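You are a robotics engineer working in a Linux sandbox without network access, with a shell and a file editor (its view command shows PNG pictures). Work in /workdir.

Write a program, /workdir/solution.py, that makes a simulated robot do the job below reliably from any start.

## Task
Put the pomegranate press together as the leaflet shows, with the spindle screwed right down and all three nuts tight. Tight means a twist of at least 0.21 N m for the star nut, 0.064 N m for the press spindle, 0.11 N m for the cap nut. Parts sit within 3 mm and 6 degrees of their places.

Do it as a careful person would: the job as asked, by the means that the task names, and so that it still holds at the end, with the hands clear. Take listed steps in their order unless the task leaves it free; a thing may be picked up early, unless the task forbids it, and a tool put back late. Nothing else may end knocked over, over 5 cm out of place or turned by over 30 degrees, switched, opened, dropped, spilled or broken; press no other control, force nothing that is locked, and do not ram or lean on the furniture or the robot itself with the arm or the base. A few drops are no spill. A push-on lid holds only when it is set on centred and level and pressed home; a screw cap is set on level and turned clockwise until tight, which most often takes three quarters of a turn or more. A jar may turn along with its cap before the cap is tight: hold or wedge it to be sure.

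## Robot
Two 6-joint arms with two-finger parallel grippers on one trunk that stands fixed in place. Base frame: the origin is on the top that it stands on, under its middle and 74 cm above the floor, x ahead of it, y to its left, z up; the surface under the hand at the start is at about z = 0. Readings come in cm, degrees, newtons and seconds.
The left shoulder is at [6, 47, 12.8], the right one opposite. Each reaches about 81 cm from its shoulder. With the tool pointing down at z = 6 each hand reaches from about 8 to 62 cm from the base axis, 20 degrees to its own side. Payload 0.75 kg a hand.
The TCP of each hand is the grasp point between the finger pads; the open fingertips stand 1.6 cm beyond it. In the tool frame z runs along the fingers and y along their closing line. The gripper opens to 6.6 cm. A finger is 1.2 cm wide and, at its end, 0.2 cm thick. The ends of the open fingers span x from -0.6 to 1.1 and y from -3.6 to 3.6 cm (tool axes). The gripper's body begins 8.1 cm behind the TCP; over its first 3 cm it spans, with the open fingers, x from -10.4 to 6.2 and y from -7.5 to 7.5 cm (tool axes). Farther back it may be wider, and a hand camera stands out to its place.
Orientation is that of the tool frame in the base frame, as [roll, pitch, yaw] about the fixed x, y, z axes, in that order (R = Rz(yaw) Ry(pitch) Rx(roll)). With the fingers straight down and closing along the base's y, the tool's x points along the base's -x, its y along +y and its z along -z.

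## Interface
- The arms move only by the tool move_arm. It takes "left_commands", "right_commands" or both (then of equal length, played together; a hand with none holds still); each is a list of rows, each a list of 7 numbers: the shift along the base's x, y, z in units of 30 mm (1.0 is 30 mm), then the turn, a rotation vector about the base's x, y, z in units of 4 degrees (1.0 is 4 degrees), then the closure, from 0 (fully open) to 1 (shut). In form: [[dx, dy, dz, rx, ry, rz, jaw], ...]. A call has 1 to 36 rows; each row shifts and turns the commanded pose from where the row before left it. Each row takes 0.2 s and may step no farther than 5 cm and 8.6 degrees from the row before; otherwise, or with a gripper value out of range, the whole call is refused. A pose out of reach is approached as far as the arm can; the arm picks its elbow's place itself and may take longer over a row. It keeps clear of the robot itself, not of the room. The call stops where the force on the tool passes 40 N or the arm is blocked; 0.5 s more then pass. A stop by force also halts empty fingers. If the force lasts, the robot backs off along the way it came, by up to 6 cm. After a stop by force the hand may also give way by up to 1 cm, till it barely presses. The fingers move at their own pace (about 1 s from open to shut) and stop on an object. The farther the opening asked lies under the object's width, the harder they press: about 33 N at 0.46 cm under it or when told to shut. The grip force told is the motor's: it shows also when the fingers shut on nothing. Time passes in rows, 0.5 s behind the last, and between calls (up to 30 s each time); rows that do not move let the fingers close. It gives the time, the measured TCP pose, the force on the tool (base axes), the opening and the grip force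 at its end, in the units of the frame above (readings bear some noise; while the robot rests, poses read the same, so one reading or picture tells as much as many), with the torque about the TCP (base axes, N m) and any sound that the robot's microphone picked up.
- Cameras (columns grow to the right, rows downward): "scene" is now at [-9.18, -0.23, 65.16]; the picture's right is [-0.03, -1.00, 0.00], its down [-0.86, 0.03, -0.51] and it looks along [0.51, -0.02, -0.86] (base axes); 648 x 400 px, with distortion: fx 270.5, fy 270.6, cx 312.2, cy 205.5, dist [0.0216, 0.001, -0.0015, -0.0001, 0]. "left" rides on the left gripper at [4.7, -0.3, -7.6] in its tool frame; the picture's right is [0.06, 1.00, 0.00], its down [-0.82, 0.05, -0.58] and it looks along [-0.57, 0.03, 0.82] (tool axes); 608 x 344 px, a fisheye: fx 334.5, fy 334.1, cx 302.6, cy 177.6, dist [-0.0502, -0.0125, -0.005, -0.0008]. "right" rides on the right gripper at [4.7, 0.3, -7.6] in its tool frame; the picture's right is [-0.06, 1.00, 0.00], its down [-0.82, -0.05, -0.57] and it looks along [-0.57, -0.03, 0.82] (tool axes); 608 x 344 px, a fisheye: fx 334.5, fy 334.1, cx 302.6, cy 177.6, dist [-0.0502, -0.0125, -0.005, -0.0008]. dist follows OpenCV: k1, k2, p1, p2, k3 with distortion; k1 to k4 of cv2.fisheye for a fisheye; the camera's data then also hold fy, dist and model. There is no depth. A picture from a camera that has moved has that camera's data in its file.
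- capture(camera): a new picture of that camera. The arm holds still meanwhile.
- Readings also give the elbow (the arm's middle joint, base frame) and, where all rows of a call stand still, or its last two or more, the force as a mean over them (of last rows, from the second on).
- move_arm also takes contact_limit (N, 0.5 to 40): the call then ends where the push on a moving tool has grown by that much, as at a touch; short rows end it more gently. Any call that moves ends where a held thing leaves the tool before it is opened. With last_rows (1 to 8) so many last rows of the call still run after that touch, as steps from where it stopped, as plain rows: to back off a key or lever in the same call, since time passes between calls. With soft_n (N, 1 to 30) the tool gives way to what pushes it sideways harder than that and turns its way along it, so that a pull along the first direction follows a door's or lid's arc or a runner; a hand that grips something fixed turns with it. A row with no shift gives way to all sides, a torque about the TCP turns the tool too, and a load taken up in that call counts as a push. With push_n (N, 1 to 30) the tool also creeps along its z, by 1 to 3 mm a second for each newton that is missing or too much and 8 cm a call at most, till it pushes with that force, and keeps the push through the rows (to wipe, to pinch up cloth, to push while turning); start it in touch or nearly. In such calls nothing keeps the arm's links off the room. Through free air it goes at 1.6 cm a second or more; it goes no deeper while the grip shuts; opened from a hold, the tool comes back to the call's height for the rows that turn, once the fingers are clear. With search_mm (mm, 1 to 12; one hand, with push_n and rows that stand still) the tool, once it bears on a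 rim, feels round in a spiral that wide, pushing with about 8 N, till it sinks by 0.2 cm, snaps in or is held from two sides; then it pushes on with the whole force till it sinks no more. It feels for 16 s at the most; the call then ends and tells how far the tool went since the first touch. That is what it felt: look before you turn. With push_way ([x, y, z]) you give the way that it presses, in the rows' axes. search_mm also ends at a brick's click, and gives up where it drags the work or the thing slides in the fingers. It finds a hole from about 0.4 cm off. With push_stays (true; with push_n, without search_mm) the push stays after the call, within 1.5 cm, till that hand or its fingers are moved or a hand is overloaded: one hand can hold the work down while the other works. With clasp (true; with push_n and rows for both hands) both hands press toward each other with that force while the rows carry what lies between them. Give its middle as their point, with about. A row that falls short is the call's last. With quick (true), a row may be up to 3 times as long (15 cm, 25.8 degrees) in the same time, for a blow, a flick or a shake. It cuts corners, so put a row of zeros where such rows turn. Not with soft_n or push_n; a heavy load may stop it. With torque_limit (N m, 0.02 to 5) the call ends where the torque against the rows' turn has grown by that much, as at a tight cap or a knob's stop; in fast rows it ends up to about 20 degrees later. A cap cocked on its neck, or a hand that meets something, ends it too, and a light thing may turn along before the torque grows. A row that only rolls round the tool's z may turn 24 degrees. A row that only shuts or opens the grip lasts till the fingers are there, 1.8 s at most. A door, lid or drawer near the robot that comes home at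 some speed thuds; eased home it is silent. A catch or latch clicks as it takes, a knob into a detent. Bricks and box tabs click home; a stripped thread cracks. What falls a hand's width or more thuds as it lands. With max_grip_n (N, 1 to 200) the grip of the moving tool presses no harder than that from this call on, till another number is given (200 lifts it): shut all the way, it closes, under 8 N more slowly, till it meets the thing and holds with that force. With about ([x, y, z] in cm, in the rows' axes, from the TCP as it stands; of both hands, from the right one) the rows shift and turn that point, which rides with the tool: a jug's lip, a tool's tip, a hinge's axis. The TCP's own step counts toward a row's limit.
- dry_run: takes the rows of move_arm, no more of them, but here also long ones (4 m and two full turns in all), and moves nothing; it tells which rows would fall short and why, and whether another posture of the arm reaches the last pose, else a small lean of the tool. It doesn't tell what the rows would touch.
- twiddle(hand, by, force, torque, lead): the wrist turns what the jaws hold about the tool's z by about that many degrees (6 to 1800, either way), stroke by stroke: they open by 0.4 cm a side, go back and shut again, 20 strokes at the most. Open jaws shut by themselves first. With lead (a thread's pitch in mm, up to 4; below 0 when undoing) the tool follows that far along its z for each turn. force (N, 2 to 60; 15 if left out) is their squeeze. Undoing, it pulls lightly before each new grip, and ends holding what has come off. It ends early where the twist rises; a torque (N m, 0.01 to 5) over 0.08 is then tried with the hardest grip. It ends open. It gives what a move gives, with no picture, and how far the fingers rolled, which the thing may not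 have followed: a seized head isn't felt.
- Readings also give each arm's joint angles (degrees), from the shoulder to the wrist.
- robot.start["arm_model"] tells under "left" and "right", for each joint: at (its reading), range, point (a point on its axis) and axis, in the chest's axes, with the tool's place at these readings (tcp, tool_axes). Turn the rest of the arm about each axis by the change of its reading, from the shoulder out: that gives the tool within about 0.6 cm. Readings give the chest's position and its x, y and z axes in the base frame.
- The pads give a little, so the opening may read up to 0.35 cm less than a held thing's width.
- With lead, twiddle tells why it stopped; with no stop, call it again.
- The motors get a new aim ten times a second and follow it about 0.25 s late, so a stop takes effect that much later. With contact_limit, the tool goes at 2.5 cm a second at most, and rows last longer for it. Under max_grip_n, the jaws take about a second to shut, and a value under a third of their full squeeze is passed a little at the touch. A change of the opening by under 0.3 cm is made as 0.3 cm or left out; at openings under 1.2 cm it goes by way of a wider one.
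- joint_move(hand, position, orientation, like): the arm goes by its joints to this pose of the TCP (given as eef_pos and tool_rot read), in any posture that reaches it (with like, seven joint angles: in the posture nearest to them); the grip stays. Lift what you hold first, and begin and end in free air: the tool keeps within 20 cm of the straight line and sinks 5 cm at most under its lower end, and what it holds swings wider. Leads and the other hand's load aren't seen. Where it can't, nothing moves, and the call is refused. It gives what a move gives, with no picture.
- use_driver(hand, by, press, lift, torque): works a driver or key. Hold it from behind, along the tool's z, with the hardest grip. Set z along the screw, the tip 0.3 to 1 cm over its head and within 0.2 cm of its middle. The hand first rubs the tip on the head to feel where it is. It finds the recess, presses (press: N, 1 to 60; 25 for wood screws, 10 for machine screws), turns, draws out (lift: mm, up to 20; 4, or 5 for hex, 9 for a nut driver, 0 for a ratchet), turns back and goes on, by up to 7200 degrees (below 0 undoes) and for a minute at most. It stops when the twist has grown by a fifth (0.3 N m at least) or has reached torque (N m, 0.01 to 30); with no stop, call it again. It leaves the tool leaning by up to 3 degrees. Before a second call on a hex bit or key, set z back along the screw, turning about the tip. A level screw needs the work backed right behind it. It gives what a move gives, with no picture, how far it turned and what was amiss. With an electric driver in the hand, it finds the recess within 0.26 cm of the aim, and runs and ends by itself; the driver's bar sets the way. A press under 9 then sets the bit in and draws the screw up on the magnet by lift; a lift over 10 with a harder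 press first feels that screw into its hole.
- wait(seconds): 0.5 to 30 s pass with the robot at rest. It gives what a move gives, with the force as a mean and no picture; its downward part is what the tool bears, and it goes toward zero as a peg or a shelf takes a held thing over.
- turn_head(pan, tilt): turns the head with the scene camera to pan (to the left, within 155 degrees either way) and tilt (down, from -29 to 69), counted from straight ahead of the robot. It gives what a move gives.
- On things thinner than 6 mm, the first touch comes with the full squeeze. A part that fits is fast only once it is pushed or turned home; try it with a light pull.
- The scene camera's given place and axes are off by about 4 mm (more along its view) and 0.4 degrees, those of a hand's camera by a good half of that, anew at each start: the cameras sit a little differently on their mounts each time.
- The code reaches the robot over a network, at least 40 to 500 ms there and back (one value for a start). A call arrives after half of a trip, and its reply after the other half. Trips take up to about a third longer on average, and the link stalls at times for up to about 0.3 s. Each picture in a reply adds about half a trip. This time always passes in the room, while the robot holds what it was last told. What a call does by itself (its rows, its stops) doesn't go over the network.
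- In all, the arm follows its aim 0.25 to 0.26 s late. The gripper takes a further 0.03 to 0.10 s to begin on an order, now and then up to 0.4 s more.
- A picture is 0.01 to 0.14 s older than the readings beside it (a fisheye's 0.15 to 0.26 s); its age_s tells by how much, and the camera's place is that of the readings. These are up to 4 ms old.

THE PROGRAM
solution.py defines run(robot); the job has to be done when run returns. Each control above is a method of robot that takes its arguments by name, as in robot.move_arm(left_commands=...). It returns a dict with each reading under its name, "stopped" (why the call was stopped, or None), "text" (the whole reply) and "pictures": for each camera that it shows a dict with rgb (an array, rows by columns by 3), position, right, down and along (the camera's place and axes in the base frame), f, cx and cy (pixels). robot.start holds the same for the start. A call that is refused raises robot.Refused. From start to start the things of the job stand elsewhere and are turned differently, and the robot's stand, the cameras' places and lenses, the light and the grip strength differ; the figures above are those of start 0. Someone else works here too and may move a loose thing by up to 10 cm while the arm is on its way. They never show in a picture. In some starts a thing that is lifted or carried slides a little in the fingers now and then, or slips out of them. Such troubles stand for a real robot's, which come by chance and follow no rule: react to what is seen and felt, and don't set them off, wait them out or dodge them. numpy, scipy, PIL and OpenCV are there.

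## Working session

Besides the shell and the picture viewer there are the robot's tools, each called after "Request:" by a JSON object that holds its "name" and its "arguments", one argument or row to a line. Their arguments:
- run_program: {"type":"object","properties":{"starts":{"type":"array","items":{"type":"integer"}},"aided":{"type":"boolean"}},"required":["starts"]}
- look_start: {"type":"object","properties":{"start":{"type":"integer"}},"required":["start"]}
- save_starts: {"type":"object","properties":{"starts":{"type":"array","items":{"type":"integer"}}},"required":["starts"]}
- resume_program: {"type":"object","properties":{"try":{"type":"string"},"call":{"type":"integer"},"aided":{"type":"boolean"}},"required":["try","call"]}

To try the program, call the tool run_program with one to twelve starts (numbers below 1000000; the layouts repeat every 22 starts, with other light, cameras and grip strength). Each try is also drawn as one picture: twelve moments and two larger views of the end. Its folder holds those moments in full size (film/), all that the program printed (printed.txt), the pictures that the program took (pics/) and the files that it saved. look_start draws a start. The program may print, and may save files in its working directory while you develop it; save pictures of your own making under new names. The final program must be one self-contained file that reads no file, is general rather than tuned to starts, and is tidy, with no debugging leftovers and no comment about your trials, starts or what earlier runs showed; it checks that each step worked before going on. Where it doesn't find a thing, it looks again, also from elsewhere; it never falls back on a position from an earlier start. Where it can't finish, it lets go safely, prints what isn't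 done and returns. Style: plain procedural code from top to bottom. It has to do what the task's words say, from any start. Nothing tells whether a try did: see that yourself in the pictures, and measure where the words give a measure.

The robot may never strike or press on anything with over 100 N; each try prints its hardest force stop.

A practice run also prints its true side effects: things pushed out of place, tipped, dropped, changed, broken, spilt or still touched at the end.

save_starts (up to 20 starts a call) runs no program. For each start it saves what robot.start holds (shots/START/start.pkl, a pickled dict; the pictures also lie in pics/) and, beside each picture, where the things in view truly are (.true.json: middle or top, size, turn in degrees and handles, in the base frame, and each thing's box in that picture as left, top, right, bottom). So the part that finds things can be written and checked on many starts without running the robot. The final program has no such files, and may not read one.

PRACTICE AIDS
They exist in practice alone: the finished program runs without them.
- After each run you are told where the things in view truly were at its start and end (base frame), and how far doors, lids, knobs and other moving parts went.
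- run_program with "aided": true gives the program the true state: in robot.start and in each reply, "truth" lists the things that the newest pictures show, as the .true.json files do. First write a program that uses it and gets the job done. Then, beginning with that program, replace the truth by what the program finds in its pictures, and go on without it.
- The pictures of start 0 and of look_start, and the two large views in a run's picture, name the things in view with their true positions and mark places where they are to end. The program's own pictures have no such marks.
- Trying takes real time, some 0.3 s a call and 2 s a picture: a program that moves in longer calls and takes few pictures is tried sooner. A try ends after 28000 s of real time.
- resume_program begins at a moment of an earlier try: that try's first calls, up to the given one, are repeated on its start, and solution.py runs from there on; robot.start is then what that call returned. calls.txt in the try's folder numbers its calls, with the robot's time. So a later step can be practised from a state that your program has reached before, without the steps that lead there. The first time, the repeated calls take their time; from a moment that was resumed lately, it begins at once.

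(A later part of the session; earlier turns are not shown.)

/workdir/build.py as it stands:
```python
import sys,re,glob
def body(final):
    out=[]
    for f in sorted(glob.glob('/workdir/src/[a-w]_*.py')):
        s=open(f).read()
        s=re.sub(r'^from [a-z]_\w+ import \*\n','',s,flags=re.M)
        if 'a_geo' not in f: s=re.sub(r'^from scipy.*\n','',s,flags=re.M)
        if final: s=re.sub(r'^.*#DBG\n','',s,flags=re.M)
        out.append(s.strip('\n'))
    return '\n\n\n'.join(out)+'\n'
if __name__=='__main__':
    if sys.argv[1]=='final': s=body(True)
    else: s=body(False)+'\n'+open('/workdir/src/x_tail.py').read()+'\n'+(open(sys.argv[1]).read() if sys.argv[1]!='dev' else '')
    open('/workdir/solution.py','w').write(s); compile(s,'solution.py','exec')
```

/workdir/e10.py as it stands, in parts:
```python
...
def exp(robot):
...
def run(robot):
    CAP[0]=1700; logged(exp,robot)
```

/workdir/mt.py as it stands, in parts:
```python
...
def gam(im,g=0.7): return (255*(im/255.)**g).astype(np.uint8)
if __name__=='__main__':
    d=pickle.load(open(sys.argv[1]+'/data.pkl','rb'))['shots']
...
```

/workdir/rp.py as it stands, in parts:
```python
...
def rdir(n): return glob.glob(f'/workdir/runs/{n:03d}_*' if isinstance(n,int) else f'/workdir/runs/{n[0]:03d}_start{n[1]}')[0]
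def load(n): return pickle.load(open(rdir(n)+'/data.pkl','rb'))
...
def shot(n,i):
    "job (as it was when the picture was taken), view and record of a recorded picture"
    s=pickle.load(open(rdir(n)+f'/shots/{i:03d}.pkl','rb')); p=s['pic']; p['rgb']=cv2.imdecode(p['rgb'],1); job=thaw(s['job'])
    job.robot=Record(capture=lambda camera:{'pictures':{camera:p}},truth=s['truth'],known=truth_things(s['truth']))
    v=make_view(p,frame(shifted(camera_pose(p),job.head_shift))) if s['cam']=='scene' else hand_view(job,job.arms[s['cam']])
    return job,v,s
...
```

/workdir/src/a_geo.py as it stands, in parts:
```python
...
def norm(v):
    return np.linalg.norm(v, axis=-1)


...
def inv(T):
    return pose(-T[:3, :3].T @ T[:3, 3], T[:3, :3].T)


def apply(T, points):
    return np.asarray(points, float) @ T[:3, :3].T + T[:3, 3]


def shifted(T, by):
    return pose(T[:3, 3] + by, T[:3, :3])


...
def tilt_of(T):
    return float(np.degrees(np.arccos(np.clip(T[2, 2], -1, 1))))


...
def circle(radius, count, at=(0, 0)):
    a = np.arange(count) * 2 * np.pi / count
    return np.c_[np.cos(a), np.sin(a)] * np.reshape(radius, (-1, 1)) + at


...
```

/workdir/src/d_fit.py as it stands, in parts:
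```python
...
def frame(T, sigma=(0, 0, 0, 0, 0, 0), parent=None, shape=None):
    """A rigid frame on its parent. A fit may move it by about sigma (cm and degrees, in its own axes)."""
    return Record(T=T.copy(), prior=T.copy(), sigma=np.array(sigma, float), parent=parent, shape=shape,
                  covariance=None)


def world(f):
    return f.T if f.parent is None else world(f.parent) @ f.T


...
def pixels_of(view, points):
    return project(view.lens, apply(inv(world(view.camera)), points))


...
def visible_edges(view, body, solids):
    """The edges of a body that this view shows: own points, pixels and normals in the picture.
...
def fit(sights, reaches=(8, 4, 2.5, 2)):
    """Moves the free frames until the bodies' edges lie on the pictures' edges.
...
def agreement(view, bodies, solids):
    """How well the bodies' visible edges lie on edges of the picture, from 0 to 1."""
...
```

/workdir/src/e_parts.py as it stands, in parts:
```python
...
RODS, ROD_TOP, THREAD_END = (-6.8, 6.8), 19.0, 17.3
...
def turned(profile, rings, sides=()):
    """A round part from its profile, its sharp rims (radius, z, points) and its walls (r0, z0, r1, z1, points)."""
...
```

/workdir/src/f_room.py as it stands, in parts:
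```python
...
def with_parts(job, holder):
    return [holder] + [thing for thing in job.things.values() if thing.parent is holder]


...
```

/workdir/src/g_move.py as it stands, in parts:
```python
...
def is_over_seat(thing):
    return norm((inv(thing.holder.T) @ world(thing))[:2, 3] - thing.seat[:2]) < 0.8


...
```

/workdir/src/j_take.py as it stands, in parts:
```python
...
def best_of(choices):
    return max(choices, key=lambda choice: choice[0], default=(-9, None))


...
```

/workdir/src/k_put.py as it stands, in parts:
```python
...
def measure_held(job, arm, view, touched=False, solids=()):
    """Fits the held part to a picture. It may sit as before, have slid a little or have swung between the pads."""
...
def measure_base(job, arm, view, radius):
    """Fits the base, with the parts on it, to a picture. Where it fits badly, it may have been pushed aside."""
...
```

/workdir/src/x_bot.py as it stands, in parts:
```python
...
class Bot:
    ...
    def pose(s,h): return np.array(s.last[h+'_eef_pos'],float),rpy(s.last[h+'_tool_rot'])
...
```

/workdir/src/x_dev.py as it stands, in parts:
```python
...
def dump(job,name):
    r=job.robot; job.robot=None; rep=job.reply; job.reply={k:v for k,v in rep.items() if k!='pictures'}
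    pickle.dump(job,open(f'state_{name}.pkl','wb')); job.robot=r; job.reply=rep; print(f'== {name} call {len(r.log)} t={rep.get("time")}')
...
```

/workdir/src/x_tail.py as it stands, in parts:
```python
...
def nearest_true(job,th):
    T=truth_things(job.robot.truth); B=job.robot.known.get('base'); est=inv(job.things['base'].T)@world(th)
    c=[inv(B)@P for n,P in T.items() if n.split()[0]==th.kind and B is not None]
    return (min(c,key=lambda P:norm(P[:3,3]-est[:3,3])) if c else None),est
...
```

```bash
cd /workdir; cat fm.py mt.py; cat > q19.py <<'E'
from rp import *
import sys
def zoom(run,i,sc=5,half=70,dots=True):
    job,v,s=shot(run,i); arm=job.arms['right']; th=arm.load
    m=measure_held(job,arm,v); b=measure_base(job,arm,v,0.25)
    im=cv2.resize((255*(v.rgb[:,:,::-1]/255.)**.75).astype(np.uint8),None,fx=sc,fy=sc,interpolation=cv2.INTER_CUBIC)
    bodies=[th]+with_parts(job,th.holder)
    if dots:
      for bd in bodies:
        e=visible_edges(v,bd,bodies)
        if not len(e.index): continue
        for p in (e.pixels+.5)*sc-.5: cv2.circle(im,tuple(np.round(p*16).astype(int)),24,(0,255,0) if bd is th else (0,0,255),-1,cv2.LINE_AA,4)
    c=pixels_of(v,apply(th.holder.T,np.array([[*th.seat[:2],19.]])))[0]
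    a=((c-half)*sc).astype(int).clip(0); im=im[a[1]:a[1]+2*half*sc,a[0]:a[0]+2*half*sc][::-1,::-1].copy()
    cv2.putText(im,f'{run[1]} {i} {m:.2f} {b:.2f}',(4,16),0,.6,(0,255,255),1); return im
if __name__=='__main__':
    ims=[zoom((33,s),i,dots=d) for s,i in eval(sys.argv[1]) for d in (False,True)]
    cv2.imwrite('v/o.png',np.vstack([np.hstack(ims[k:k+2]) for k in range(0,len(ims),2)]))
E
python q19.py '[(187,88),(187,89)]' | tail -3
```

```text
import sys,cv2,glob
from mt import mont
a=sys.argv[1].split(',');run=glob.glob(f'runs/{int(a[0]):03d}_start'+(a[1] if len(a)>1 else '*'))[0]; sel=eval(sys.argv[2]); cols=int(sys.argv[3]) if len(sys.argv)>3 else 2; sc=float(sys.argv[4]) if len(sys.argv)>4 else .75
ims=[cv2.imread(f'{run}/fits/{i:03d}.jpg') for i in sel]; ims=[i for i in ims if i is not None]
mont([cv2.resize(i,None,fx=sc,fy=sc,interpolation=cv2.INTER_AREA) for i in ims],cols,'v/o.png')
import pickle,cv2,numpy as np,sys
def mont(ims,cols,out,sc=1):
    ims=[cv2.resize(i,None,fx=sc,fy=sc,interpolation=cv2.INTER_CUBIC) if sc!=1 else i for i in ims]
    H=max(i.shape[0] for i in ims); W=max(i.shape[1] for i in ims)
    ims=[cv2.copyMakeBorder(i,0,H-i.shape[0],0,W-i.shape[1],0) for i in ims]
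    while len(ims)%cols: ims.append(ims[0]*0)
    cv2.imwrite(out,np.vstack([np.hstack(ims[i:i+cols]) for i in range(0,len(ims),cols)]))
def lab(im,t):
    im=np.ascontiguousarray(im); cv2.putText(im,str(t),(4,14),0,0.45,(0,255,255),1); return im
def gam(im,g=0.7): return (255*(im/255.)**g).astype(np.uint8)
if __name__=='__main__':
    d=pickle.load(open(sys.argv[1]+'/data.pkl','rb'))['shots']
    sel=eval(sys.argv[2]); cols=int(sys.argv[3]); sc=float(sys.argv[4]); flip=len(sys.argv)>5 and 'f' in sys.argv[5]; g=0.6 if len(sys.argv)>5 and 'g' in sys.argv[5] else 1
    mont([lab(gam(d[i]['pic']['rgb'][::-1,::-1,::-1] if flip else d[i]['pic']['rgb'][:,:,::-1],g),f"{i} {d[i]['tag']}") for i in sel if i<len(d)],cols,'v/o.png',sc)
    print(len(d))
   held 0.37 2 [-0.    0.    0.    0.01 -0.03  0.43]
   held 0.38 2 [-0.01  0.    0.02  0.   -0.05  0.17]
   held 0.38 2 [-0.01  0.    0.02  0.   -0.05  0.17]
```

View /workdir/v/o.png

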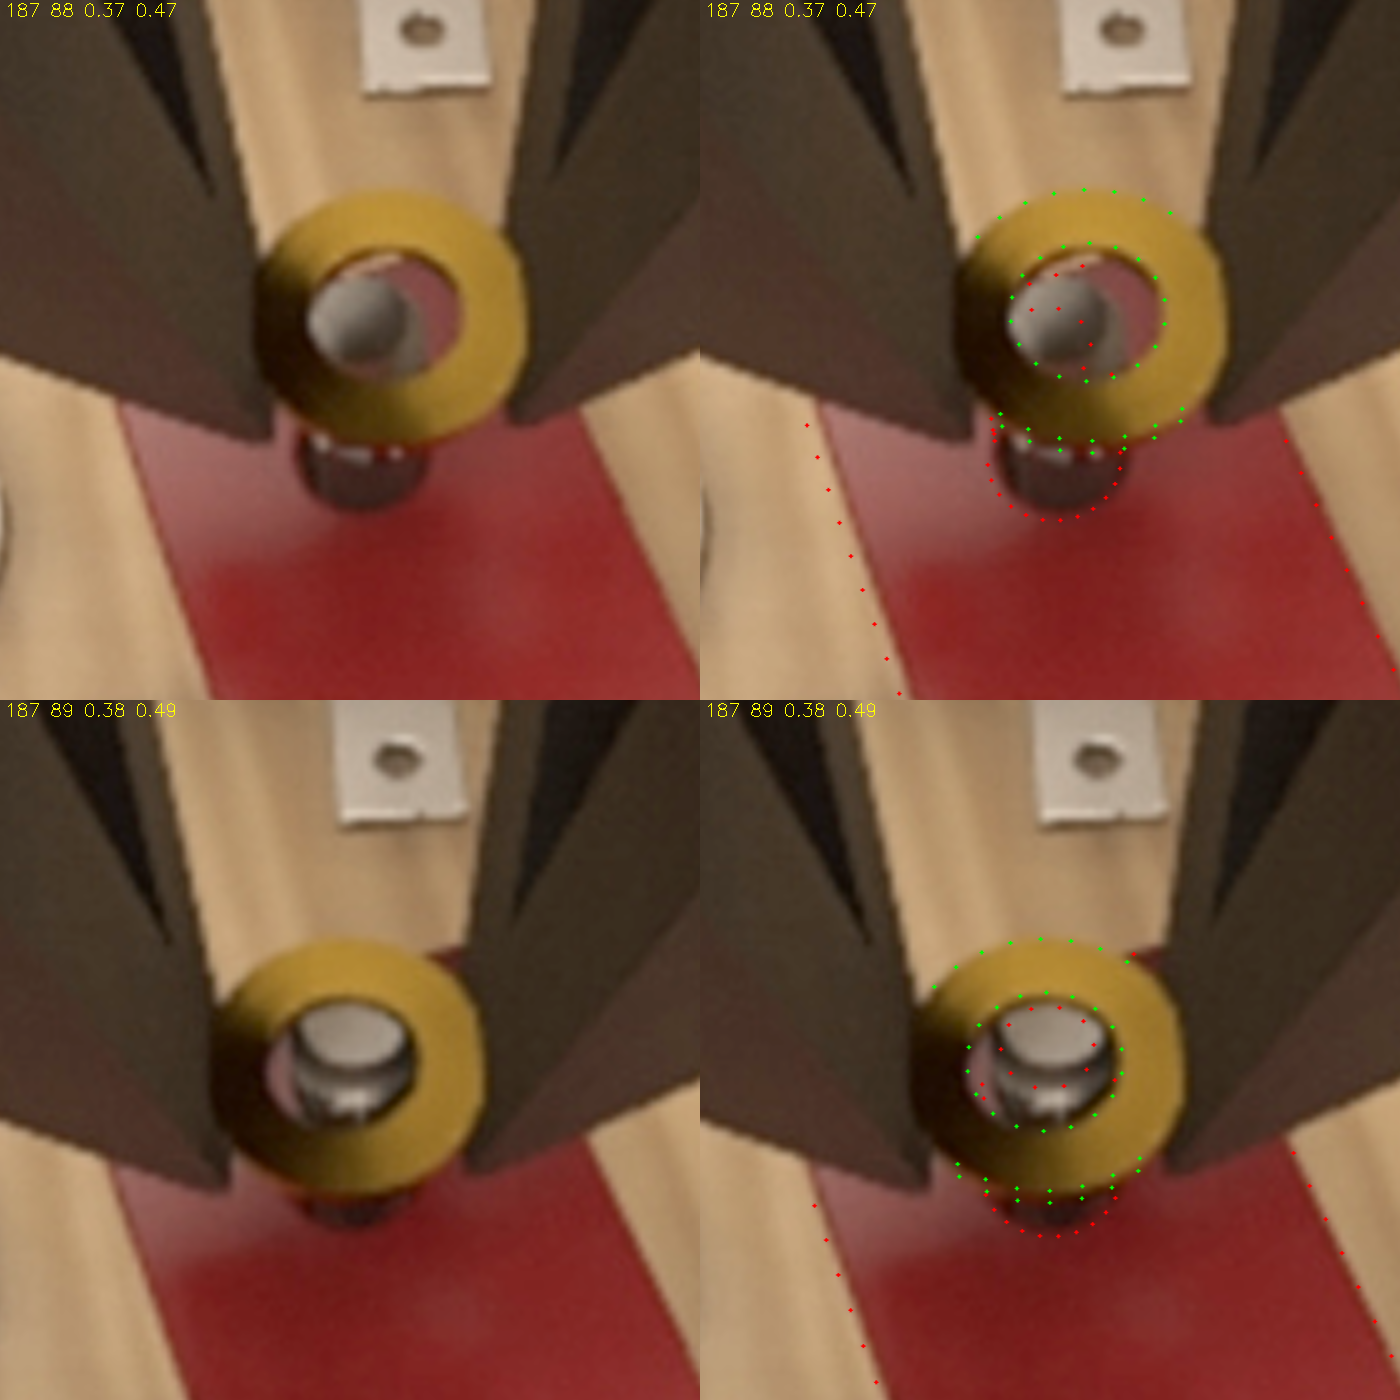

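```bash
cd /workdir; cat src/d_fit.py; grep -n "ROD\|washer\|star\|\"cap\"" src/e_parts.py; grep -n "^def " src/b_solid.py src/a_geo.py src/f_room.py
```

```text
from b_solid import *
# ---------------------------------------------------------------- fitting shapes to pictures

GAMMA = 2.2
FOCUS_RANGE = 5.5


def frame(T, sigma=(0, 0, 0, 0, 0, 0), parent=None, shape=None):
    """A rigid frame on its parent. A fit may move it by about sigma (cm and degrees, in its own axes)."""
    return Record(T=T.copy(), prior=T.copy(), sigma=np.array(sigma, float), parent=parent, shape=shape,
                  covariance=None)


def world(f):
    return f.T if f.parent is None else world(f.parent) @ f.T


def chain(f):
    return [] if f is None else [f] + chain(f.parent)


def make_view(picture, camera):
    """A picture prepared for edge search, taken from the frame camera."""
    rgb = picture["rgb"].astype(np.float32)
    light = cv2.GaussianBlur((rgb + 6) ** GAMMA, (0, 0), 0.7)
    return Record(lens=lens_of(picture), rgb=rgb, light=light, camera=camera, mask=None, focus=None)


def pixels_of(view, points):
    return project(view.lens, apply(inv(world(view.camera)), points))


def unhidden(view, points, solids, slack=0.07):
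    eye = world(view.camera)[:3, 3]
    rays = points - eye
    free = np.ones(len(points), bool)
    limit = 1 - slack / norm(rays)
    for solid in solids:
        back = inv(world(solid))
        free &= first_hit(solid.shape, apply(back, eye), rays @ back[:3, :3].T) > limit
    return free


def visible_edges(view, body, solids):
    """The edges of a body that this view shows: own points, pixels and normals in the picture.

    Where the view has a focus, edges count the less the farther they are from it."""
    T = world(body)
    points, tangents = edges_seen_from(body.shape, apply(inv(T), world(view.camera)[:3, 3]))
    placed = apply(T, points)
    pixels = pixels_of(view, placed)
    along = pixels_of(view, placed + 0.01 * tangents @ T[:3, :3].T) - pixels
    scale = view.lens.f[0] / norm(placed - world(view.camera)[:3, 3])
    keep = in_picture(view.lens, pixels) & (norm(along) > 0.0015 * scale)
    if view.mask is not None:
        keep &= sample(view.mask, pixels) < 0.05
    if view.focus is not None:
        keep &= (np.arange(len(points)) * 0.618 % 1) * norm(placed - view.focus) ** 2 < FOCUS_RANGE ** 2
    index = np.flatnonzero(keep)
    index = index[unhidden(view, placed[index], solids)]
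    return Record(view=view, body=body, index=index, points=points[index], pixels=pixels[index],
                  normals=unit(along[index])[:, ::-1] * (1, -1))


def edge_profiles(edges, reach):
    """Strength of the change in colour across each edge, at half-pixel steps along its normal."""
    steps = np.arange(-reach - 1, reach + 1.01, 0.5)
    n = edges.normals[:, None, None]
    grid = (edges.pixels[:, None, None] + n * steps[:, None, None]
            + n[..., ::-1] * (1, -1) * np.array([-1.2, 0, 1.2])[:, None])
    light = sample(edges.view.light, grid).mean(2)
    level = cv2.GaussianBlur(light, (41, 1), 7)[:, 1:-2] if reach > 4 else light.mean(1, keepdims=True)
    strength = norm((light[:, 3:] - light[:, :-3]) * level ** (0.5 / GAMMA - 1)) * 3.3 / GAMMA
    if edges.view.mask is not None:
        strength *= sample(edges.view.mask, grid[:, 1:-2, 1]) < 0.3
    return steps[:-3] + 0.75, strength


def find_edges(edges, reach):
    """Keeps the three best places along each normal where the picture has an edge."""
    steps, s = edge_profiles(edges, reach)
    left, mid, right = s[:, :-2], s[:, 1:-1], s[:, 2:]
    peaks = np.where((mid > left) & (mid >= right), mid, 0)
    order = np.argsort(-peaks * np.exp(-0.5 * (steps[1:-1] / reach) ** 2), axis=1)[:, :3]
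    offset = steps[1:-1] + 0.25 * (right - left) / np.maximum(2 * mid - left - right, 1e-3)
    edges.offsets = np.take_along_axis(offset, order, 1)
    strength = np.take_along_axis(peaks, order, 1)
    edges.trust = np.clip((strength - 1.5) / (strength + 7.0), 0, 1)


def edge_errors(edges, tolerance):
    """Distance of each model edge from the picture's edges (pixels), its weight and its gradient."""
    placed = apply(world(edges.body), edges.points)
    probes = pixels_of(edges.view, placed + 0.01 * np.r_[np.zeros((1, 3)), np.eye(3)][:, None])
    across = ((probes - edges.pixels) * edges.normals).sum(-1)
    errors = across[0][:, None] - edges.offsets
    weights = edges.trust / (1 + (errors / tolerance) ** 2) ** 2
    best = weights.argmax(1)[:, None]
    return (placed, np.take_along_axis(errors, best, 1)[:, 0], np.take_along_axis(weights, best, 1)[:, 0],
            (across[1:] - across[0]).T / 0.01)


def edge_jacobian(edges, placed, gradient, free):
    J = np.zeros((len(placed), 6 * len(free)))
    for k, f in enumerate(free):
        sign = any(f is g for g in chain(edges.body)) - any(f is g for g in chain(edges.view.camera))
        if sign:
            T = world(f)
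            J[:, 6 * k:6 * k + 3] = sign * gradient @ T[:3, :3]
            J[:, 6 * k + 3:6 * k + 6] = sign * np.radians(np.cross(placed - T[:3, 3], gradient) @ T[:3, :3])
    return J


def fit(sights, reaches=(8, 4, 2.5, 2)):
    """Moves the free frames until the bodies' edges lie on the pictures' edges.

    sights is a list of (view, bodies to match, other solids that may hide them).
    """
    free = []
    for view, bodies, _ in sights:
        for f in chain(view.camera) + [g for body in bodies for g in chain(body)]:
            if f.sigma.any() and not any(f is g for g in free):
                free.append(f)
    sigma = np.maximum(np.concatenate([f.sigma for f in free]), 1e-5)
    for reach in reaches:
        found = [visible_edges(view, body, bodies + others) for view, bodies, others in sights for body in bodies]
        found = [edges for edges in found if len(edges.index)]
        for edges in found:
            find_edges(edges, reach)
        for tolerance in reach * np.array([0.7, 0.5, 0.4]):
            H = np.diag(sigma ** -2.0)
            pull = H @ np.concatenate([as_six(inv(f.prior) @ f.T) for f in free])
            for edges in found:
                placed, errors, weights, gradient = edge_errors(edges, tolerance)
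                J = edge_jacobian(edges, placed, gradient, free)
                weighted = J.T * weights / tolerance ** 2
                H += weighted @ J
                pull += weighted @ errors
            for f, step in zip(free, np.linalg.solve(H, -pull).reshape(-1, 6)):
                f.T = f.T @ from_six(step)
    covariance = np.linalg.inv(H)
    for k, f in enumerate(free):
        f.covariance = covariance[6 * k:6 * k + 6, 6 * k:6 * k + 6]


def agreement(view, bodies, solids):
    """How well the bodies' visible edges lie on edges of the picture, from 0 to 1."""
    weights = [np.zeros(3)]
    for body in bodies:
        edges = visible_edges(view, body, bodies + solids)
        if len(edges.index):
            find_edges(edges, 2)
            weights.append(edge_errors(edges, 1.5)[2])
    return float(np.concatenate(weights).mean())
4:RODS, ROD_TOP, THREAD_END = (-6.8, 6.8), 19.0, 17.3
7:RACK_PLACES = {"tube": [(x, 0, 0.8) for x in PEGS], "washer": [(x, 0, 1.57) for x in RIDGES], "spindle": [(0, 0, 0.8)]}
47:    for x in RODS:
48:        add_lathe(shape, [(1.3, 1.4), (1, 2.4), (1, 6.2), (0.39, 6.2), (0.39, 18.8), (0.27, ROD_TOP), (0, ROD_TOP)], (x, 0))
50:        add_ring(shape, 0.27, ROD_TOP, (x, 0), 10)
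54:        shape.posts += [(x, 0, 1, 6.2), (x, 0, 0.4, ROD_TOP)]
62:    for x in RODS:
75:    for x, radius in ((RODS[0], 0.475), (0, 0.68), (RODS[1], 0.475)):
93:def star_shape():
160:    "washer": turned([(0.44, 0), (0.8, 0), (0.8, 0.18), (0.44, 0.18)], [(0.8, 0.18, 28), (0.44, 0.18, 18), (0.8, 0, 28)]),
161:    "star": star_shape(),
164:    "cap": turned([(1.1, 0), (1.1, 1.3), (0.6, 1.65), (0, 1.8)], [(1.1, 0, 32), (1.1, 1.3, 32)], [(1.1, 0, 1.1, 1.3, 4)]),
166:ROUND = ("cup", "catcher", "disc", "basket", "plunger", "tube", "washer", "cap")
src/b_solid.py:5:def new_shape():
src/b_solid.py:10:def add_curve(shape, points, tangents):
src/b_solid.py:15:def add_ring(shape, radius, z, at=(0, 0), count=48):
src/b_solid.py:20:def add_line(shape, a, b, count=8):
src/b_solid.py:26:def add_loop(shape, outline, z):
src/b_solid.py:31:def add_side(shape, r0, z0, r1, z1, at=(0, 0), count=8):
src/b_solid.py:36:def add_lathe(shape, profile, at=(0, 0)):
src/b_solid.py:42:def add_hull(shape, corners):
src/b_solid.py:48:def box(x, y, z):
src/b_solid.py:52:def add_block(shape, x, y, z, counts=(8, 8), foot=False):
src/b_solid.py:63:def edges_seen_from(shape, eye):
src/b_solid.py:81:def first_hit(shape, eye, rays):
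src/a_geo.py:16:def norm(v):
src/a_geo.py:20:def unit(v):
src/a_geo.py:25:def rot(vector):
src/a_geo.py:29:def rotvec(R):
src/a_geo.py:33:def pose(p=(0, 0, 0), R=None):
src/a_geo.py:41:def spin(degrees):
src/a_geo.py:46:def flat(x, y, z=0.0, yaw=0.0):
src/a_geo.py:50:def inv(T):
src/a_geo.py:54:def apply(T, points):
src/a_geo.py:58:def shifted(T, by):
src/a_geo.py:62:def raised(T, height):
src/a_geo.py:66:def as_six(T):
src/a_geo.py:70:def from_six(six):
src/a_geo.py:74:def bearing(v):
src/a_geo.py:78:def yaw_of(T):
src/a_geo.py:82:def tilt_of(T):
src/a_geo.py:86:def wrap(degrees, period=360.0):
src/a_geo.py:90:def circle(radius, count, at=(0, 0)):
src/a_geo.py:98:def lens_of(picture):
src/a_geo.py:104:def camera_pose(picture):
src/a_geo.py:109:def project(lens, points):
src/a_geo.py:127:def pixel_rays(lens, pixels):
src/a_geo.py:136:def in_picture(lens, pixels, margin=3):
src/a_geo.py:143:def sample(image, pixels):
src/f_room.py:11:def lattice(x, y, z, step):
src/f_room.py:16:def balls(points, radius):
src/f_room.py:30:def hand_balls(gap):
src/f_room.py:35:def link_balls(side, q):
src/f_room.py:40:def posts_of(thing):
src/f_room.py:49:def with_parts(job, holder):
src/f_room.py:53:def in_hand(arm):
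src/f_room.py:57:def load_balls(arm):
src/f_room.py:64:def surroundings(job, arm, ignore=(), gap=None, load=True):
src/f_room.py:77:def clearance(room, T, floor=-9.0):
src/f_room.py:97:def joint_path(a, b):
src/f_room.py:102:def line_path(arm, start, goal, step=1.0):
src/f_room.py:113:def is_free(arm, room, path, margin):
src/f_room.py:118:def ways_out(arm, room, T, margin):
src/f_room.py:141:def plan(arm, room, goal, margin=1.8):
```

```bash
cd /workdir; cat src/h_look.py
```

```text
from g_move import *
from scipy.optimize import least_squares
# ---------------------------------------------------------------- measuring with the hand cameras

FINGER_OUTLINE = np.array([(-3.3, 0.88, -7.2), (-0.1, 0, 1.66), (0.9, 0, 1.7), (0.85, 0.25, 1.62), (1.76, 2.15, -2.85),
                           (2.54, 2.0, -4.29), (2.54, 2.6, -4.29), (3.2, 3.0, -5.6), (2.0, 5.0, -8.1), (0, 3, -9.5)])


def finger_shape(sign):
    shape = new_shape()
    for a, b, count in (((1.0, -0.009, 1.699), (-0.133, -0.02, 1.686), 6), ((-0.133, -0.02, 1.686), (-2.572, 0.661, -5), 24),
                        ((0.881, 0.323, 1.5), (1.682, 2.027, -2.5), 20), ((2.559, 1.6, -4.332), (2.559, 2.2, -4.332), 4)):
        add_line(shape, np.multiply(a, (1, sign, 1)), np.multiply(b, (1, sign, 1)), count)
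    return shape


def finger_mask(lens, mount, gap):
    mask = np.zeros(lens.size[::-1], np.uint8)
    outline = np.linspace(FINGER_OUTLINE, np.roll(FINGER_OUTLINE, -1, 0), 8, endpoint=False, axis=1).reshape(-1, 3)
    for sign in (-1, 1):
        pixels = project(lens, apply(inv(mount), (outline + (0, gap / 2, 0)) * (1, sign, 1)))
        cv2.fillPoly(mask, [np.round(pixels * 8).astype(np.int32)], 1, shift=3)
    return cv2.dilate(mask, np.ones((5, 5), np.uint8)).astype(np.float32)


def hand_view(job, arm):
    picture = job.robot.capture(camera=arm.side)["pictures"][arm.side]
    arm.q = inverse(arm.side, camera_pose(picture) @ inv(arm.told_mount), np.inf)
    arm.hand.T = hand_pose(arm)
    view = make_view(picture, frame(arm.hand.T @ arm.mount))
    view.mask = finger_mask(view.lens, arm.mount, arm.gap)
    return view


def looking_at(arm, point, distance, azimuth, lean=0.0, bank=0.0):
    """The tool pose that shows the point between the fingers."""
    T = tool_pose((0, 0, 0), azimuth, lean) @ pose(R=rot((bank, 0, 0)))
    return shifted(T, point - apply(T @ arm.mount, (0, 0, distance)))


def bring_camera(job, arm, point, distance, like):
    """Travels to a free pose, turned much like the given one, from which the hand's camera shows the point."""
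    room, across = surroundings(job, arm), unit(np.cross(point - SHOULDER[arm.side], UP))
    changes = itertools.product((0, -30, 30, -70, 70, -120, 120, 180), (0, 12, -12, 25, -25, 40), (0, 3, 7, 12))
    for turn, lean, farther in sorted(changes, key=lambda change: np.abs(change) @ (0.1, 0.25, 0.7)):
        T = pose(R=rot(across * lean)) @ spin(turn) @ like
        T = shifted(T, point - apply(T @ arm.mount, (0, -1.5, distance + farther)))
        if within_limits(motor_angles(arm, T), 2) and tilt_of(T @ arm.mount) > 115 and clearance(room, T, 2) > 2 and plan(arm, room, T):
            return travel(job, arm, T)
    raise Trouble("the camera can't be brought over a place")


def calibrate_mount(job, arm):
    """Finds where the camera really sits from the edges of the fingers at several openings."""
    camera = frame(arm.told_mount, (0.17, 0.17, 0.3, 0.17, 0.17, 0.17))
    sights = []
    for gap in (3.0, 4.8, FULL_GAP):
        set_gap(job, arm, gap)
        relax(job, arm)
        view = make_view(job.robot.capture(camera=arm.side)["pictures"][arm.side], camera)
        sights.append((view, [frame(pose((0, sign * arm.gap / 2, 0)), shape=finger_shape(sign)) for sign in (-1, 1)], []))
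    fit(sights, (25, 14, 8, 4, 2))
    arm.mount = camera.T


def shift_scores(view, edges, reach):
    """For each shift of the edges in the picture, how well they then lie on edges that run the same way."""
    if not hasattr(view, "slopes"):
        clear = 1 if view.mask is None else 1 - view.mask[..., None]
        soft = 10 * view.light ** (0.5 / GAMMA)
        view.slopes = [cv2.Sobel(soft, -1, dx, 1 - dx) / 8 * clear for dx in (1, 0)]
    gx, gy = (cv2.copyMakeBorder(g, *[reach] * 4, cv2.BORDER_CONSTANT) for g in view.slopes)
    some = slice(None, None, len(edges.index) // 130 + 1)
    scores = []
    for (x, y), (a, b) in zip(np.round(edges.pixels[some]).astype(int), edges.normals[some]):
        X, Y = (g[y:y + 2 * reach + 1, x:x + 2 * reach + 1] for g in (gx, gy))
        strength = np.maximum(norm(X * a + Y * b) - norm(X * b - Y * a), 0)
        scores.append(strength / (strength + 6))
    return cv2.GaussianBlur(np.mean(scores, 0), (0, 0), 1.2)


def search(view, body, bodies, solids, radius, turns=(0,)):
    """Moves the frame that carries the bodies to where their edges match best, and refines it. Gives the match."""
    start, camera = body.T, world(view.camera)
    guesses = []
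    for turn in turns:
        body.T = start @ spin(turn)
        found = [visible_edges(view, other, bodies + solids) for other in bodies]
        edges = Record(**{key: np.concatenate([getattr(e, key) for e in found]) for key in ("index", "pixels", "normals")})
        if len(edges.index) < 10:
            continue
        middle = np.vstack([apply(world(e.body), e.points) for e in found]).mean(0)
        reach = int(min(radius * view.lens.f[0] / norm(middle - camera[:3, 3]), 60)) + 2
        scores = shift_scores(view, edges, reach)
        rows, columns = np.nonzero(scores == cv2.dilate(scores, np.ones((5, 5))))
        for k in np.argsort(-scores[rows, columns])[:3]:
            ray = camera[:3, :3] @ pixel_rays(view.lens, pixels_of(view, middle) + (columns[k] - reach, rows[k] - reach))[0]
            sight = middle - camera[:3, 3]
            shift = ray * (sight[2] / ray[2] if unit(sight)[2] < -0.5 else norm(sight)) - sight
            above = np.eye(4) if body.parent is None else world(body.parent)
            guesses.append((scores[rows[k], columns[k]], inv(above) @ shifted(world(body), shift)))
    guesses.sort(key=lambda guess: -guess[0])
    best = 0.0, start, None
    for score, T in guesses[:4]:
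        if score > 0.7 * guesses[0][0]:
            body.T = T
            fit([(view, bodies, solids)], (6, 3, 2))
            best = max(best, (agreement(view, bodies, solids), body.T, body.covariance), key=lambda found: found[0])
    _, body.T, body.covariance = best
    return best[0]


def solve_errors(arm, mark, sightings):
    """Joint offsets and gains, and the mark's place, that explain all sightings of it. Gives each one's misfit."""
    first = mark.T

    def misfits(x):
        arm.errors, mark.T = x[:12], first @ flat(x[12], x[13], 0, x[14])
        return np.array([weight @ as_six(inv(true_pose(arm, q) @ seen) @ mark.T) for q, seen, weight in sightings])

    spread = np.r_[0.7, 0.7, 0.7, 2, 2.5, 4, np.full(6, 0.8), 1, 1, 3]
    x = least_squares(lambda x: np.r_[misfits(x).ravel(), x / spread], np.zeros(15), loss="soft_l1", f_scale=1.5).x
    return norm(misfits(x))


def calibrate_arm(job, arm, mark, count):
    """Looks at a thing from well spread postures to learn how the tool's true pose differs from the read one."""
    set_gap(job, arm, FULL_GAP)
    room = surroundings(job, arm)
    large = mark.kind == "base"
    centre = apply(mark.T, (0, -2, 4) if large else (0, 0, 1))
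    toward = bearing(centre - SHOULDER[arm.side])
    poses = [looking_at(arm, centre, distance, toward + azimuth, lean, bank) for distance in ((26, 32) if large else (21, 26))
             for azimuth in range(-120, 121, 30) for lean in (-10, 10, 30, 45) for bank in (-12, 12)]
    poses = [(motor_angles(arm, T), T) for T in poses]
    poses = [(q, T) for q, T in poses if within_limits(q, 4) and abs(q[3]) < 50 and clearance(room, T, 3) > 4]
    sightings, visited = [], [arm.q]
    for _ in range(2 * count):
        if not poses or len(sightings) >= count:
            break
        spread = [min(norm((q - v) * (2, 2, 1, 2, 1, 0.5)) for v in visited) for q, _ in poses]
        q, T = poses.pop(int(np.argmax(spread)))
        try:
            travel(job, arm, T)
        except Trouble:
            continue
        visited.append(q)
        view = hand_view(job, arm)
        mark.T = flat(*mark.T[:2, 3], 0, yaw_of(mark.T))
        seen = frame(mark.T, (2, 2, 1, 3, 3, 6), shape=mark.shape)
        carried = [frame(thing.T, parent=seen, shape=thing.shape) for thing in job.things.values() if thing.parent is mark]
        first = len(sightings) < 2
        if search(view, seen, [seen] + carried, [], 4.5 if first else 2, range(-12, 13, 4) if first else (-2, 2)) > 0.3:
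            doubt = 2 * seen.covariance + np.diag(np.square([0.1, 0.1, 0.1, 0.25, 0.25, 0.35]))
            sightings.append((arm.q, inv(arm.hand.T) @ seen.T, np.linalg.cholesky(np.linalg.inv(doubt)).T))
            misfits = solve_errors(arm, mark, sightings)
    if len(sightings) < 3 or np.median(misfits) > 5:
        raise Trouble(f"the {mark.kind} was not seen well enough to calibrate the {arm.side} arm")
    arm.calibrated = True
    print('  calibrated', arm.side, misfits, arm.errors)  #DBG
```

```bash
cd /workdir; sed -n 40,58p src/e_parts.py; sed -n 90,104p src/e_parts.py; grep -n "def turned" -A12 src/e_parts.py; cat > q20.py <<'E'
from rp import *
import sys,io,contextlib
from multiprocessing import Pool
TIP=turned([(0.39,-1.5),(0.39,-0.2),(0.27,0),(0,0)],[(0.27,0,24),(0.39,-0.2,24)],[(0.39,-1.5,0.39,-0.2,10)])
def tip_fit(job,arm,v):
    th=arm.load; found=[]
    start=pose((*th.seat[:2],ROD_TOP))
    for xy in np.r_[[(0,0)],circle(0.17,6),circle(0.34,10)]:
        tip=frame(shifted(start,(*xy,0)),(0.1,0.1,0,0,0,0),th.holder,TIP)
        fit([(v,[tip],[th])],(2,2))
        off=(tip.T-start)[:2,3]; n=len(visible_edges(v,tip,[tip,th]).index)
        found.append((agreement(v,[tip],[th])*np.exp(-norm(off)**2/.5),off,n))
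    return best_of(found),found
def one(a):
    run,i=a
    with contextlib.redirect_stdout(io.StringIO()):
        job,v,s=shot(run,i); arm=job.arms['right']; th=arm.load
        if th is None or th.kind!='washer' or s['cam']!='right': return
        if not is_over_seat(th) or not -.3<(inv(th.holder.T)@world(th))[2,3]-19<0.9: return
        m=measure_held(job,arm,v); b=measure_base(job,arm,v,0.25); P,est=nearest_true(job,th)
        if P is None or tilt_of(P)>6 or any('star' in n and abs(Q[2,3]-18.5)<.5 for n,Q in job.robot.known.items()): return
        (sc,off,n),found=tip_fit(job,arm,v)
        second=max([f[0] for f in found if norm(f[1]-off)>.12],default=0)
    return run,i,m,b,P[:3,3]-(*th.seat[:2],19),est[:3,3]-(*th.seat[:2],19),sc,off,n,second
if __name__=='__main__':
    jobs=[]
    for r in eval(sys.argv[1]):
        for d in sorted(glob.glob(f'runs/{r:03d}_start*')):
            s=int(d.split('start')[1])
            for f in sorted(glob.glob(d+'/fits/*.jpg')): jobs.append(((r,s),int(f[-7:-4])))
    def cand(a):
        s=pickle.load(open(rdir(a[0])+f'/shots/{a[1]:03d}.pkl','rb')); j=pickle.loads(s['job']); l=j.arms['right'].load
        return l is not None and l.kind=='washer'
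    jobs=[a for a in jobs if cand(a)]; print(len(jobs))
    R=[r for r in Pool(4).map(one,jobs) if r]; pickle.dump(R,open('tip.pkl','wb'))
    for run,i,m,b,t,e,sc,off,n,second in R: print(run[1],i,'true',t,'base err',(e-t),'tip err',e[:2]-off-t[:2],round(sc,2),round(second,2),n)
    A=np.array([np.r_[(e-t)[:2],e[:2]-off-t[:2]] for run,i,m,b,t,e,sc,off,n,second in R]); print(np.sqrt((A**2).mean(0)),np.median(abs(A),0))
E
nproc; time python q20.py '[32]' | tail -70
```

```text
def base_shape():
    shape = turned([(3.4, 1.4), (2.5, 2.2), (2.5, 5.2), (3.2, 6.1), (3.2, 6.2), (0, 6.2)], [(3.2, 6.2, 48)])
    outline = rounded([(8.96, 5.1), (-8.96, 5.1), (-8.96, -3.98), (-3.58, -11.91), (3.58, -11.91), (8.96, -3.98)], 2.0)
    add_hull(shape, [(*xy, z) for xy in outline * 0.985 for z in (0, 1.28)])
    add_loop(shape, outline, 1.345)
    add_ring(shape, 2.6, 1.7, CUP_RING)
    shape.posts += [(0, -7.5, 5, 1.7)] + [(x, y, 5, 1.4) for x in (-4.6, 4.6) for y in (-3, 1.2)]
    for x in RODS:
        add_lathe(shape, [(1.3, 1.4), (1, 2.4), (1, 6.2), (0.39, 6.2), (0.39, 18.8), (0.27, ROD_TOP), (0, ROD_TOP)], (x, 0))
        add_ring(shape, 1, 6.21, (x, 0), 20)
        add_ring(shape, 0.27, ROD_TOP, (x, 0), 10)
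        add_side(shape, 1, 2.7, 1, 6, (x, 0), 6)
        add_side(shape, 0.395, 6.5, 0.395, 17.2, (x, 0), 24)
        add_side(shape, 0.4, 17.5, 0.4, 18.7, (x, 0), 6)
        shape.posts += [(x, 0, 1, 6.2), (x, 0, 0.4, ROD_TOP)]
    return shape


def pan_shape():
    return shape


def star_shape():
    shape = turned([(0.89, 0), (0.89, 0.7), (1.27, 0.7), (1.27, 1.59), (1.0, 1.72), (0, 1.8)], [(0.89, 0, 20)])
    for z in (0.7, 1.59):
        add_loop(shape, lobed(1.3, 1.6, 6, 48), z)
    for angle in (30, 90, 150):
        add_hull(shape, apply(spin(angle), box((-1.52, 1.52), (-0.2, 0.2), (0.7, 1.57))))
    shape.posts = [(0, 0, 1.6, 1.8)]
    return shape


def square_edges(shape, half, z, count):
    corners = [(half, half, z), (-half, half, z), (-half, -half, z), (half, -half, z)]
28:def turned(profile, rings, sides=()):
29-    """A round part from its profile, its sharp rims (radius, z, points) and its walls (r0, z0, r1, z1, points)."""
30-    shape = new_shape()
31-    add_lathe(shape, profile)
32-    for radius, z, count in rings:
33-        add_ring(shape, radius, z, count=count)
34-    for *wall, count in sides:
35-        add_side(shape, *wall, count=count)
36-    shape.posts = [(0, 0, max(r for r, _ in profile), max(z for _, z in profile))]
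37-    return shape
38-
39-
40-def base_shape():
2
136
163 85 true [-0.04 -0.02  0.7 ] base err [ 0.03  0.07 -0.17] tip err [0.08 0.02] 0.27 0.18 27
163 93 true [ 0.22 -0.19  0.5 ] base err [-0.11  0.04 -0.03] tip err [-0.04  0.01] 0.33 0.19 42
165 112 true [ 0.27 -0.05  0.4 ] base err [-0.1   0.02 -0.07] tip err [-0.09  0.02] 0.35 0.21 32
165 120 true [ 0.07 -0.25  0.4 ] base err [-0.04  0.08 -0.04] tip err [-0.03  0.06] 0.35 0.2 41
166 103 true [0.01 0.02 0.1 ] base err [ 0.03 -0.01 -0.11] tip err [-0.09  0.02] 0.25 0.23 36
166 106 true [-0.12  0.21  0.7 ] base err [ 0.14 -0.08 -0.06] tip err [0.04 0.02] 0.4 0.3 35
166 114 true [-0.07  0.07  0.5 ] base err [ 0.05  0.04 -0.09] tip err [-0.01  0.08] 0.34 0.16 25
167 121 true [-0.14  0.27  0.7 ] base err [-0.    0.   -0.03] tip err [-0.01  0.  ] 0.37 0.21 23
167 123 true [-0.13  0.05  0.6 ] base err [-0.02  0.08 -0.04] tip err [-0.03  0.07] 0.36 0.2 32
167 125 true [-0.11  0.36  0.6 ] base err [ 0.01 -0.03  0.01] tip err [-0.01 -0.02] 0.33 0.17 19
168 107 true [-0.14  0.21  0.7 ] base err [-0.03 -0.09  0.02] tip err [-0.03 -0.08] 0.37 0.27 29
168 115 true [0.12 0.11 0.9 ] base err [ 0.1  -0.1  -0.11] tip err [0.06 0.04] 0.26 0.18 30
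169 111 true [-0.05 -0.24  0.3 ] base err [0.11 0.12 0.16] tip err [0.17 0.07] 0.23 0.2 29
169 119 true [-0.27 -0.12  1.1 ] base err [-0.06 -0.02 -0.21] tip err [-0.05 -0.03] 0.38 0.27 42
170 114 true [ 0.22 -0.23  0.5 ] base err [-0.04  0.01  0.  ] tip err [-0.03  0.01] 0.3 0.2 25
170 122 true [-0.06  0.19  0.3 ] base err [-0.06  0.01  0.01] tip err [-0.03  0.  ] 0.4 0.26 27
171 103 true [-0.1  0.2  0.6] base err [ 0.08 -0.03  0.01] tip err [ 0.06 -0.05] 0.28 0.23 43
171 105 true [-0.3  0.1  0.6] base err [ 0.03  0.03 -0.02] tip err [0.01 0.04] 0.28 0.18 53
171 113 true [ 0.1 -0.1  0.7] base err [ 0.07  0.08 -0.11] tip err [0.02 0.05] 0.41 0.2 27
172 114 true [ 0.11 -0.16  0.5 ] base err [-0.01  0.13 -0.1 ] tip err [-0.14  0.14] 0.29 0.18 28
172 122 true [-0.03 -0.14  0.6 ] base err [-0.01  0.16 -0.06] tip err [-0.04  0.14] 0.42 0.16 27
173 108 true [-0.07  0.19  0.7 ] base err [-0.04 -0.08 -0.05] tip err [ 0.02 -0.02] 0.46 0.23 29
174 116 true [-0.13  0.15  0.8 ] base err [ 0.04 -0.01 -0.14] tip err [ 0.03 -0.02] 0.37 0.28 30
174 124 true [-0.08  0.03  0.8 ] base err [-0.04 -0.   -0.12] tip err [-0.06 -0.  ] 0.37 0.29 31
174 128 true [-0.2  -0.23  0.9 ] base err [ 0.01  0.09 -0.16] tip err [-0.1   0.07] 0.42 0.37 47
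175 105 true [-0.32 -0.01  0.6 ] base err [ 0.06 -0.08  0.02] tip err [ 0.05 -0.08] 0.3 0.21 29
175 113 true [-0.17 -0.01  0.9 ] base err [ 0.02 -0.04 -0.05] tip err [-0.   -0.01] 0.35 0.23 33
[0.06 0.07 0.06 0.06] [0.04 0.04 0.04 0.03]
real	0m7.658s
user	0m11.591s
sys	0m0.797s
```

```bash
cd /workdir; time python q20.py '[33]' | grep -E "^(187|180|195|197|181|\[)" | cut -c1-120 | awk 'NR%2==0 || /^\[/' 
```

```text
195 89 true [0.07 0.17 0.  ] base err [0.03 0.02 0.  ] tip err [0.02 0.04] 0.47 0.3 28
195 92 true [0.07 0.17 0.  ] base err [-0.01  0.04  0.01] tip err [-0.01  0.05] 0.45 0.26 27
195 95 true [0.07 0.27 0.  ] base err [ 0.    0.02 -0.  ] tip err [-0.    0.03] 0.47 0.26 26
195 98 true [0.07 0.17 0.  ] base err [-0.02  0.08 -0.07] tip err [-0.03  0.09] 0.46 0.28 25
195 101 true [0.06 0.27 0.  ] base err [ 0.03  0.01 -0.07] tip err [0.02 0.03] 0.49 0.25 26
195 106 true [0.07 0.27 0.7 ] base err [-0.03  0.03 -0.07] tip err [-0.07  0.14] 0.27 0.21 40
195 115 true [-0.12  0.24  0.4 ] base err [ 0.06 -0.11 -0.15] tip err [ 0.05 -0.11] 0.34 0.26 39
195 121 true [-0.12  0.14  0.8 ] base err [ 0.1  -0.08 -0.11] tip err [ 0.04 -0.05] 0.36 0.29 27
195 125 true [-0.12  0.14  0.  ] base err [ 0.04 -0.07 -0.1 ] tip err [ 0.04 -0.07] 0.25 0.17 54
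195 130 true [-0.21  0.03  0.6 ] base err [ 0.1  -0.07 -0.13] tip err [ 0.04 -0.02] 0.3 0.28 37
195 136 true [-0.21  0.03  0.4 ] base err [ 0.05 -0.14 -0.03] tip err [-0.04 -0.06] 0.33 0.17 41
[0.06 0.06 0.05 0.08] [0.04 0.04 0.04 0.05]
real	0m9.930s
user	0m15.969s
sys	0m1.034s
```

```bash
cd /workdir; sed -i "s/any('star' in n and abs(Q\[2,3\]-18.5)<.5 for/any('star' in n and norm(Q[:3,3]-world(th)[:3,3])<4 for/" q20.py; time python q20.py '[33]' | grep -E "^(187|180|197|181|\[)" | cut -c1-120 | awk 'NR%2==0 || /^\[/' 
```

```text
180 96 true [0.21 0.03 0.5 ] base err [-0.09  0.05 -0.03] tip err [0.05 0.03] 0.37 0.22 40
180 99 true [0.3  0.04 0.6 ] base err [-0.14  0.14  0.01] tip err [-0.13  0.14] 0.22 0.22 39
180 102 true [0.09 0.12 0.5 ] base err [-0.05  0.13  0.01] tip err [0.08 0.12] 0.35 0.25 42
180 105 true [0.19 0.13 0.6 ] base err [-0.11  0.06  0.05] tip err [0.01 0.04] 0.3 0.23 38
180 108 true [ 0.32 -0.16  0.6 ] base err [-0.06  0.15 -0.  ] tip err [0.05 0.15] 0.23 0.19 30
180 112 true [0.19 0.13 0.  ] base err [-0.05  0.04  0.05] tip err [-0.04  0.03] 0.39 0.25 50
181 125 true [-0.19 -0.19  0.8 ] base err [0.06 0.21 0.02] tip err [-0.12  0.18] 0.28 0.23 37
181 131 true [-0.08 -0.1   0.7 ] base err [0.04 0.12 0.02] tip err [-0.13  0.1 ] 0.28 0.25 32
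181 134 true [ 0.02 -0.12  0.6 ] base err [0.08 0.11 0.05] tip err [-0.13  0.08] 0.25 0.23 27
181 140 true [-0.08 -0.1   0.3 ] base err [0.08 0.17 0.12] tip err [-0.1   0.14] 0.3 0.26 40
181 146 true [ 0.13 -0.03  0.7 ] base err [-0.    0.08 -0.04] tip err [-0.06  0.08] 0.33 0.32 29
187 86 true [ 0.46 -0.06  0.  ] base err [-0.22  0.05 -0.04] tip err [-0.35  0.03] 0.32 0.21 54
187 89 true [ 0.36 -0.16  0.  ] base err [-0.19  0.08  0.02] tip err [-0.21  0.05] 0.37 0.25 47
187 92 true [ 0.36 -0.06  0.  ] base err [-0.23  0.05  0.03] tip err [-0.1   0.04] 0.3 0.22 46
187 95 true [ 0.36 -0.06  0.  ] base err [-0.18  0.01  0.04] tip err [-0.2  -0.03] 0.34 0.22 49
187 98 true [ 0.36 -0.06  0.  ] base err [-0.16  0.01  0.05] tip err [-0.04 -0.1 ] 0.32 0.28 40
187 101 true [ 0.36 -0.06  0.  ] base err [-0.22 -0.03  0.04] tip err [-0.23 -0.05] 0.32 0.22 50
187 104 true [ 0.36 -0.16  0.  ] base err [-0.18  0.04  0.07] tip err [-0.19  0.03] 0.35 0.2 48
187 107 true [ 0.36 -0.06  0.  ] base err [-0.22  0.03  0.05] tip err [-0.09  0.01] 0.28 0.22 48
197 113 true [ 0.1 -0.3  0. ] base err [ 0.02  0.01 -0.  ] tip err [0. 0.] 0.31 0.24 35
197 118 true [ 0.19 -0.19  0.7 ] base err [ 0.02 -0.02  0.01] tip err [-0.04 -0.07] 0.33 0.25 29
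197 122 true [ 0.2  -0.28  0.  ] base err [ 0.03 -0.01  0.03] tip err [-0.   -0.04] 0.37 0.19 31
[0.11 0.09 0.09 0.09] [0.06 0.07 0.04 0.05]
real	0m12.644s
user	0m22.582s
sys	0m0.882s
```

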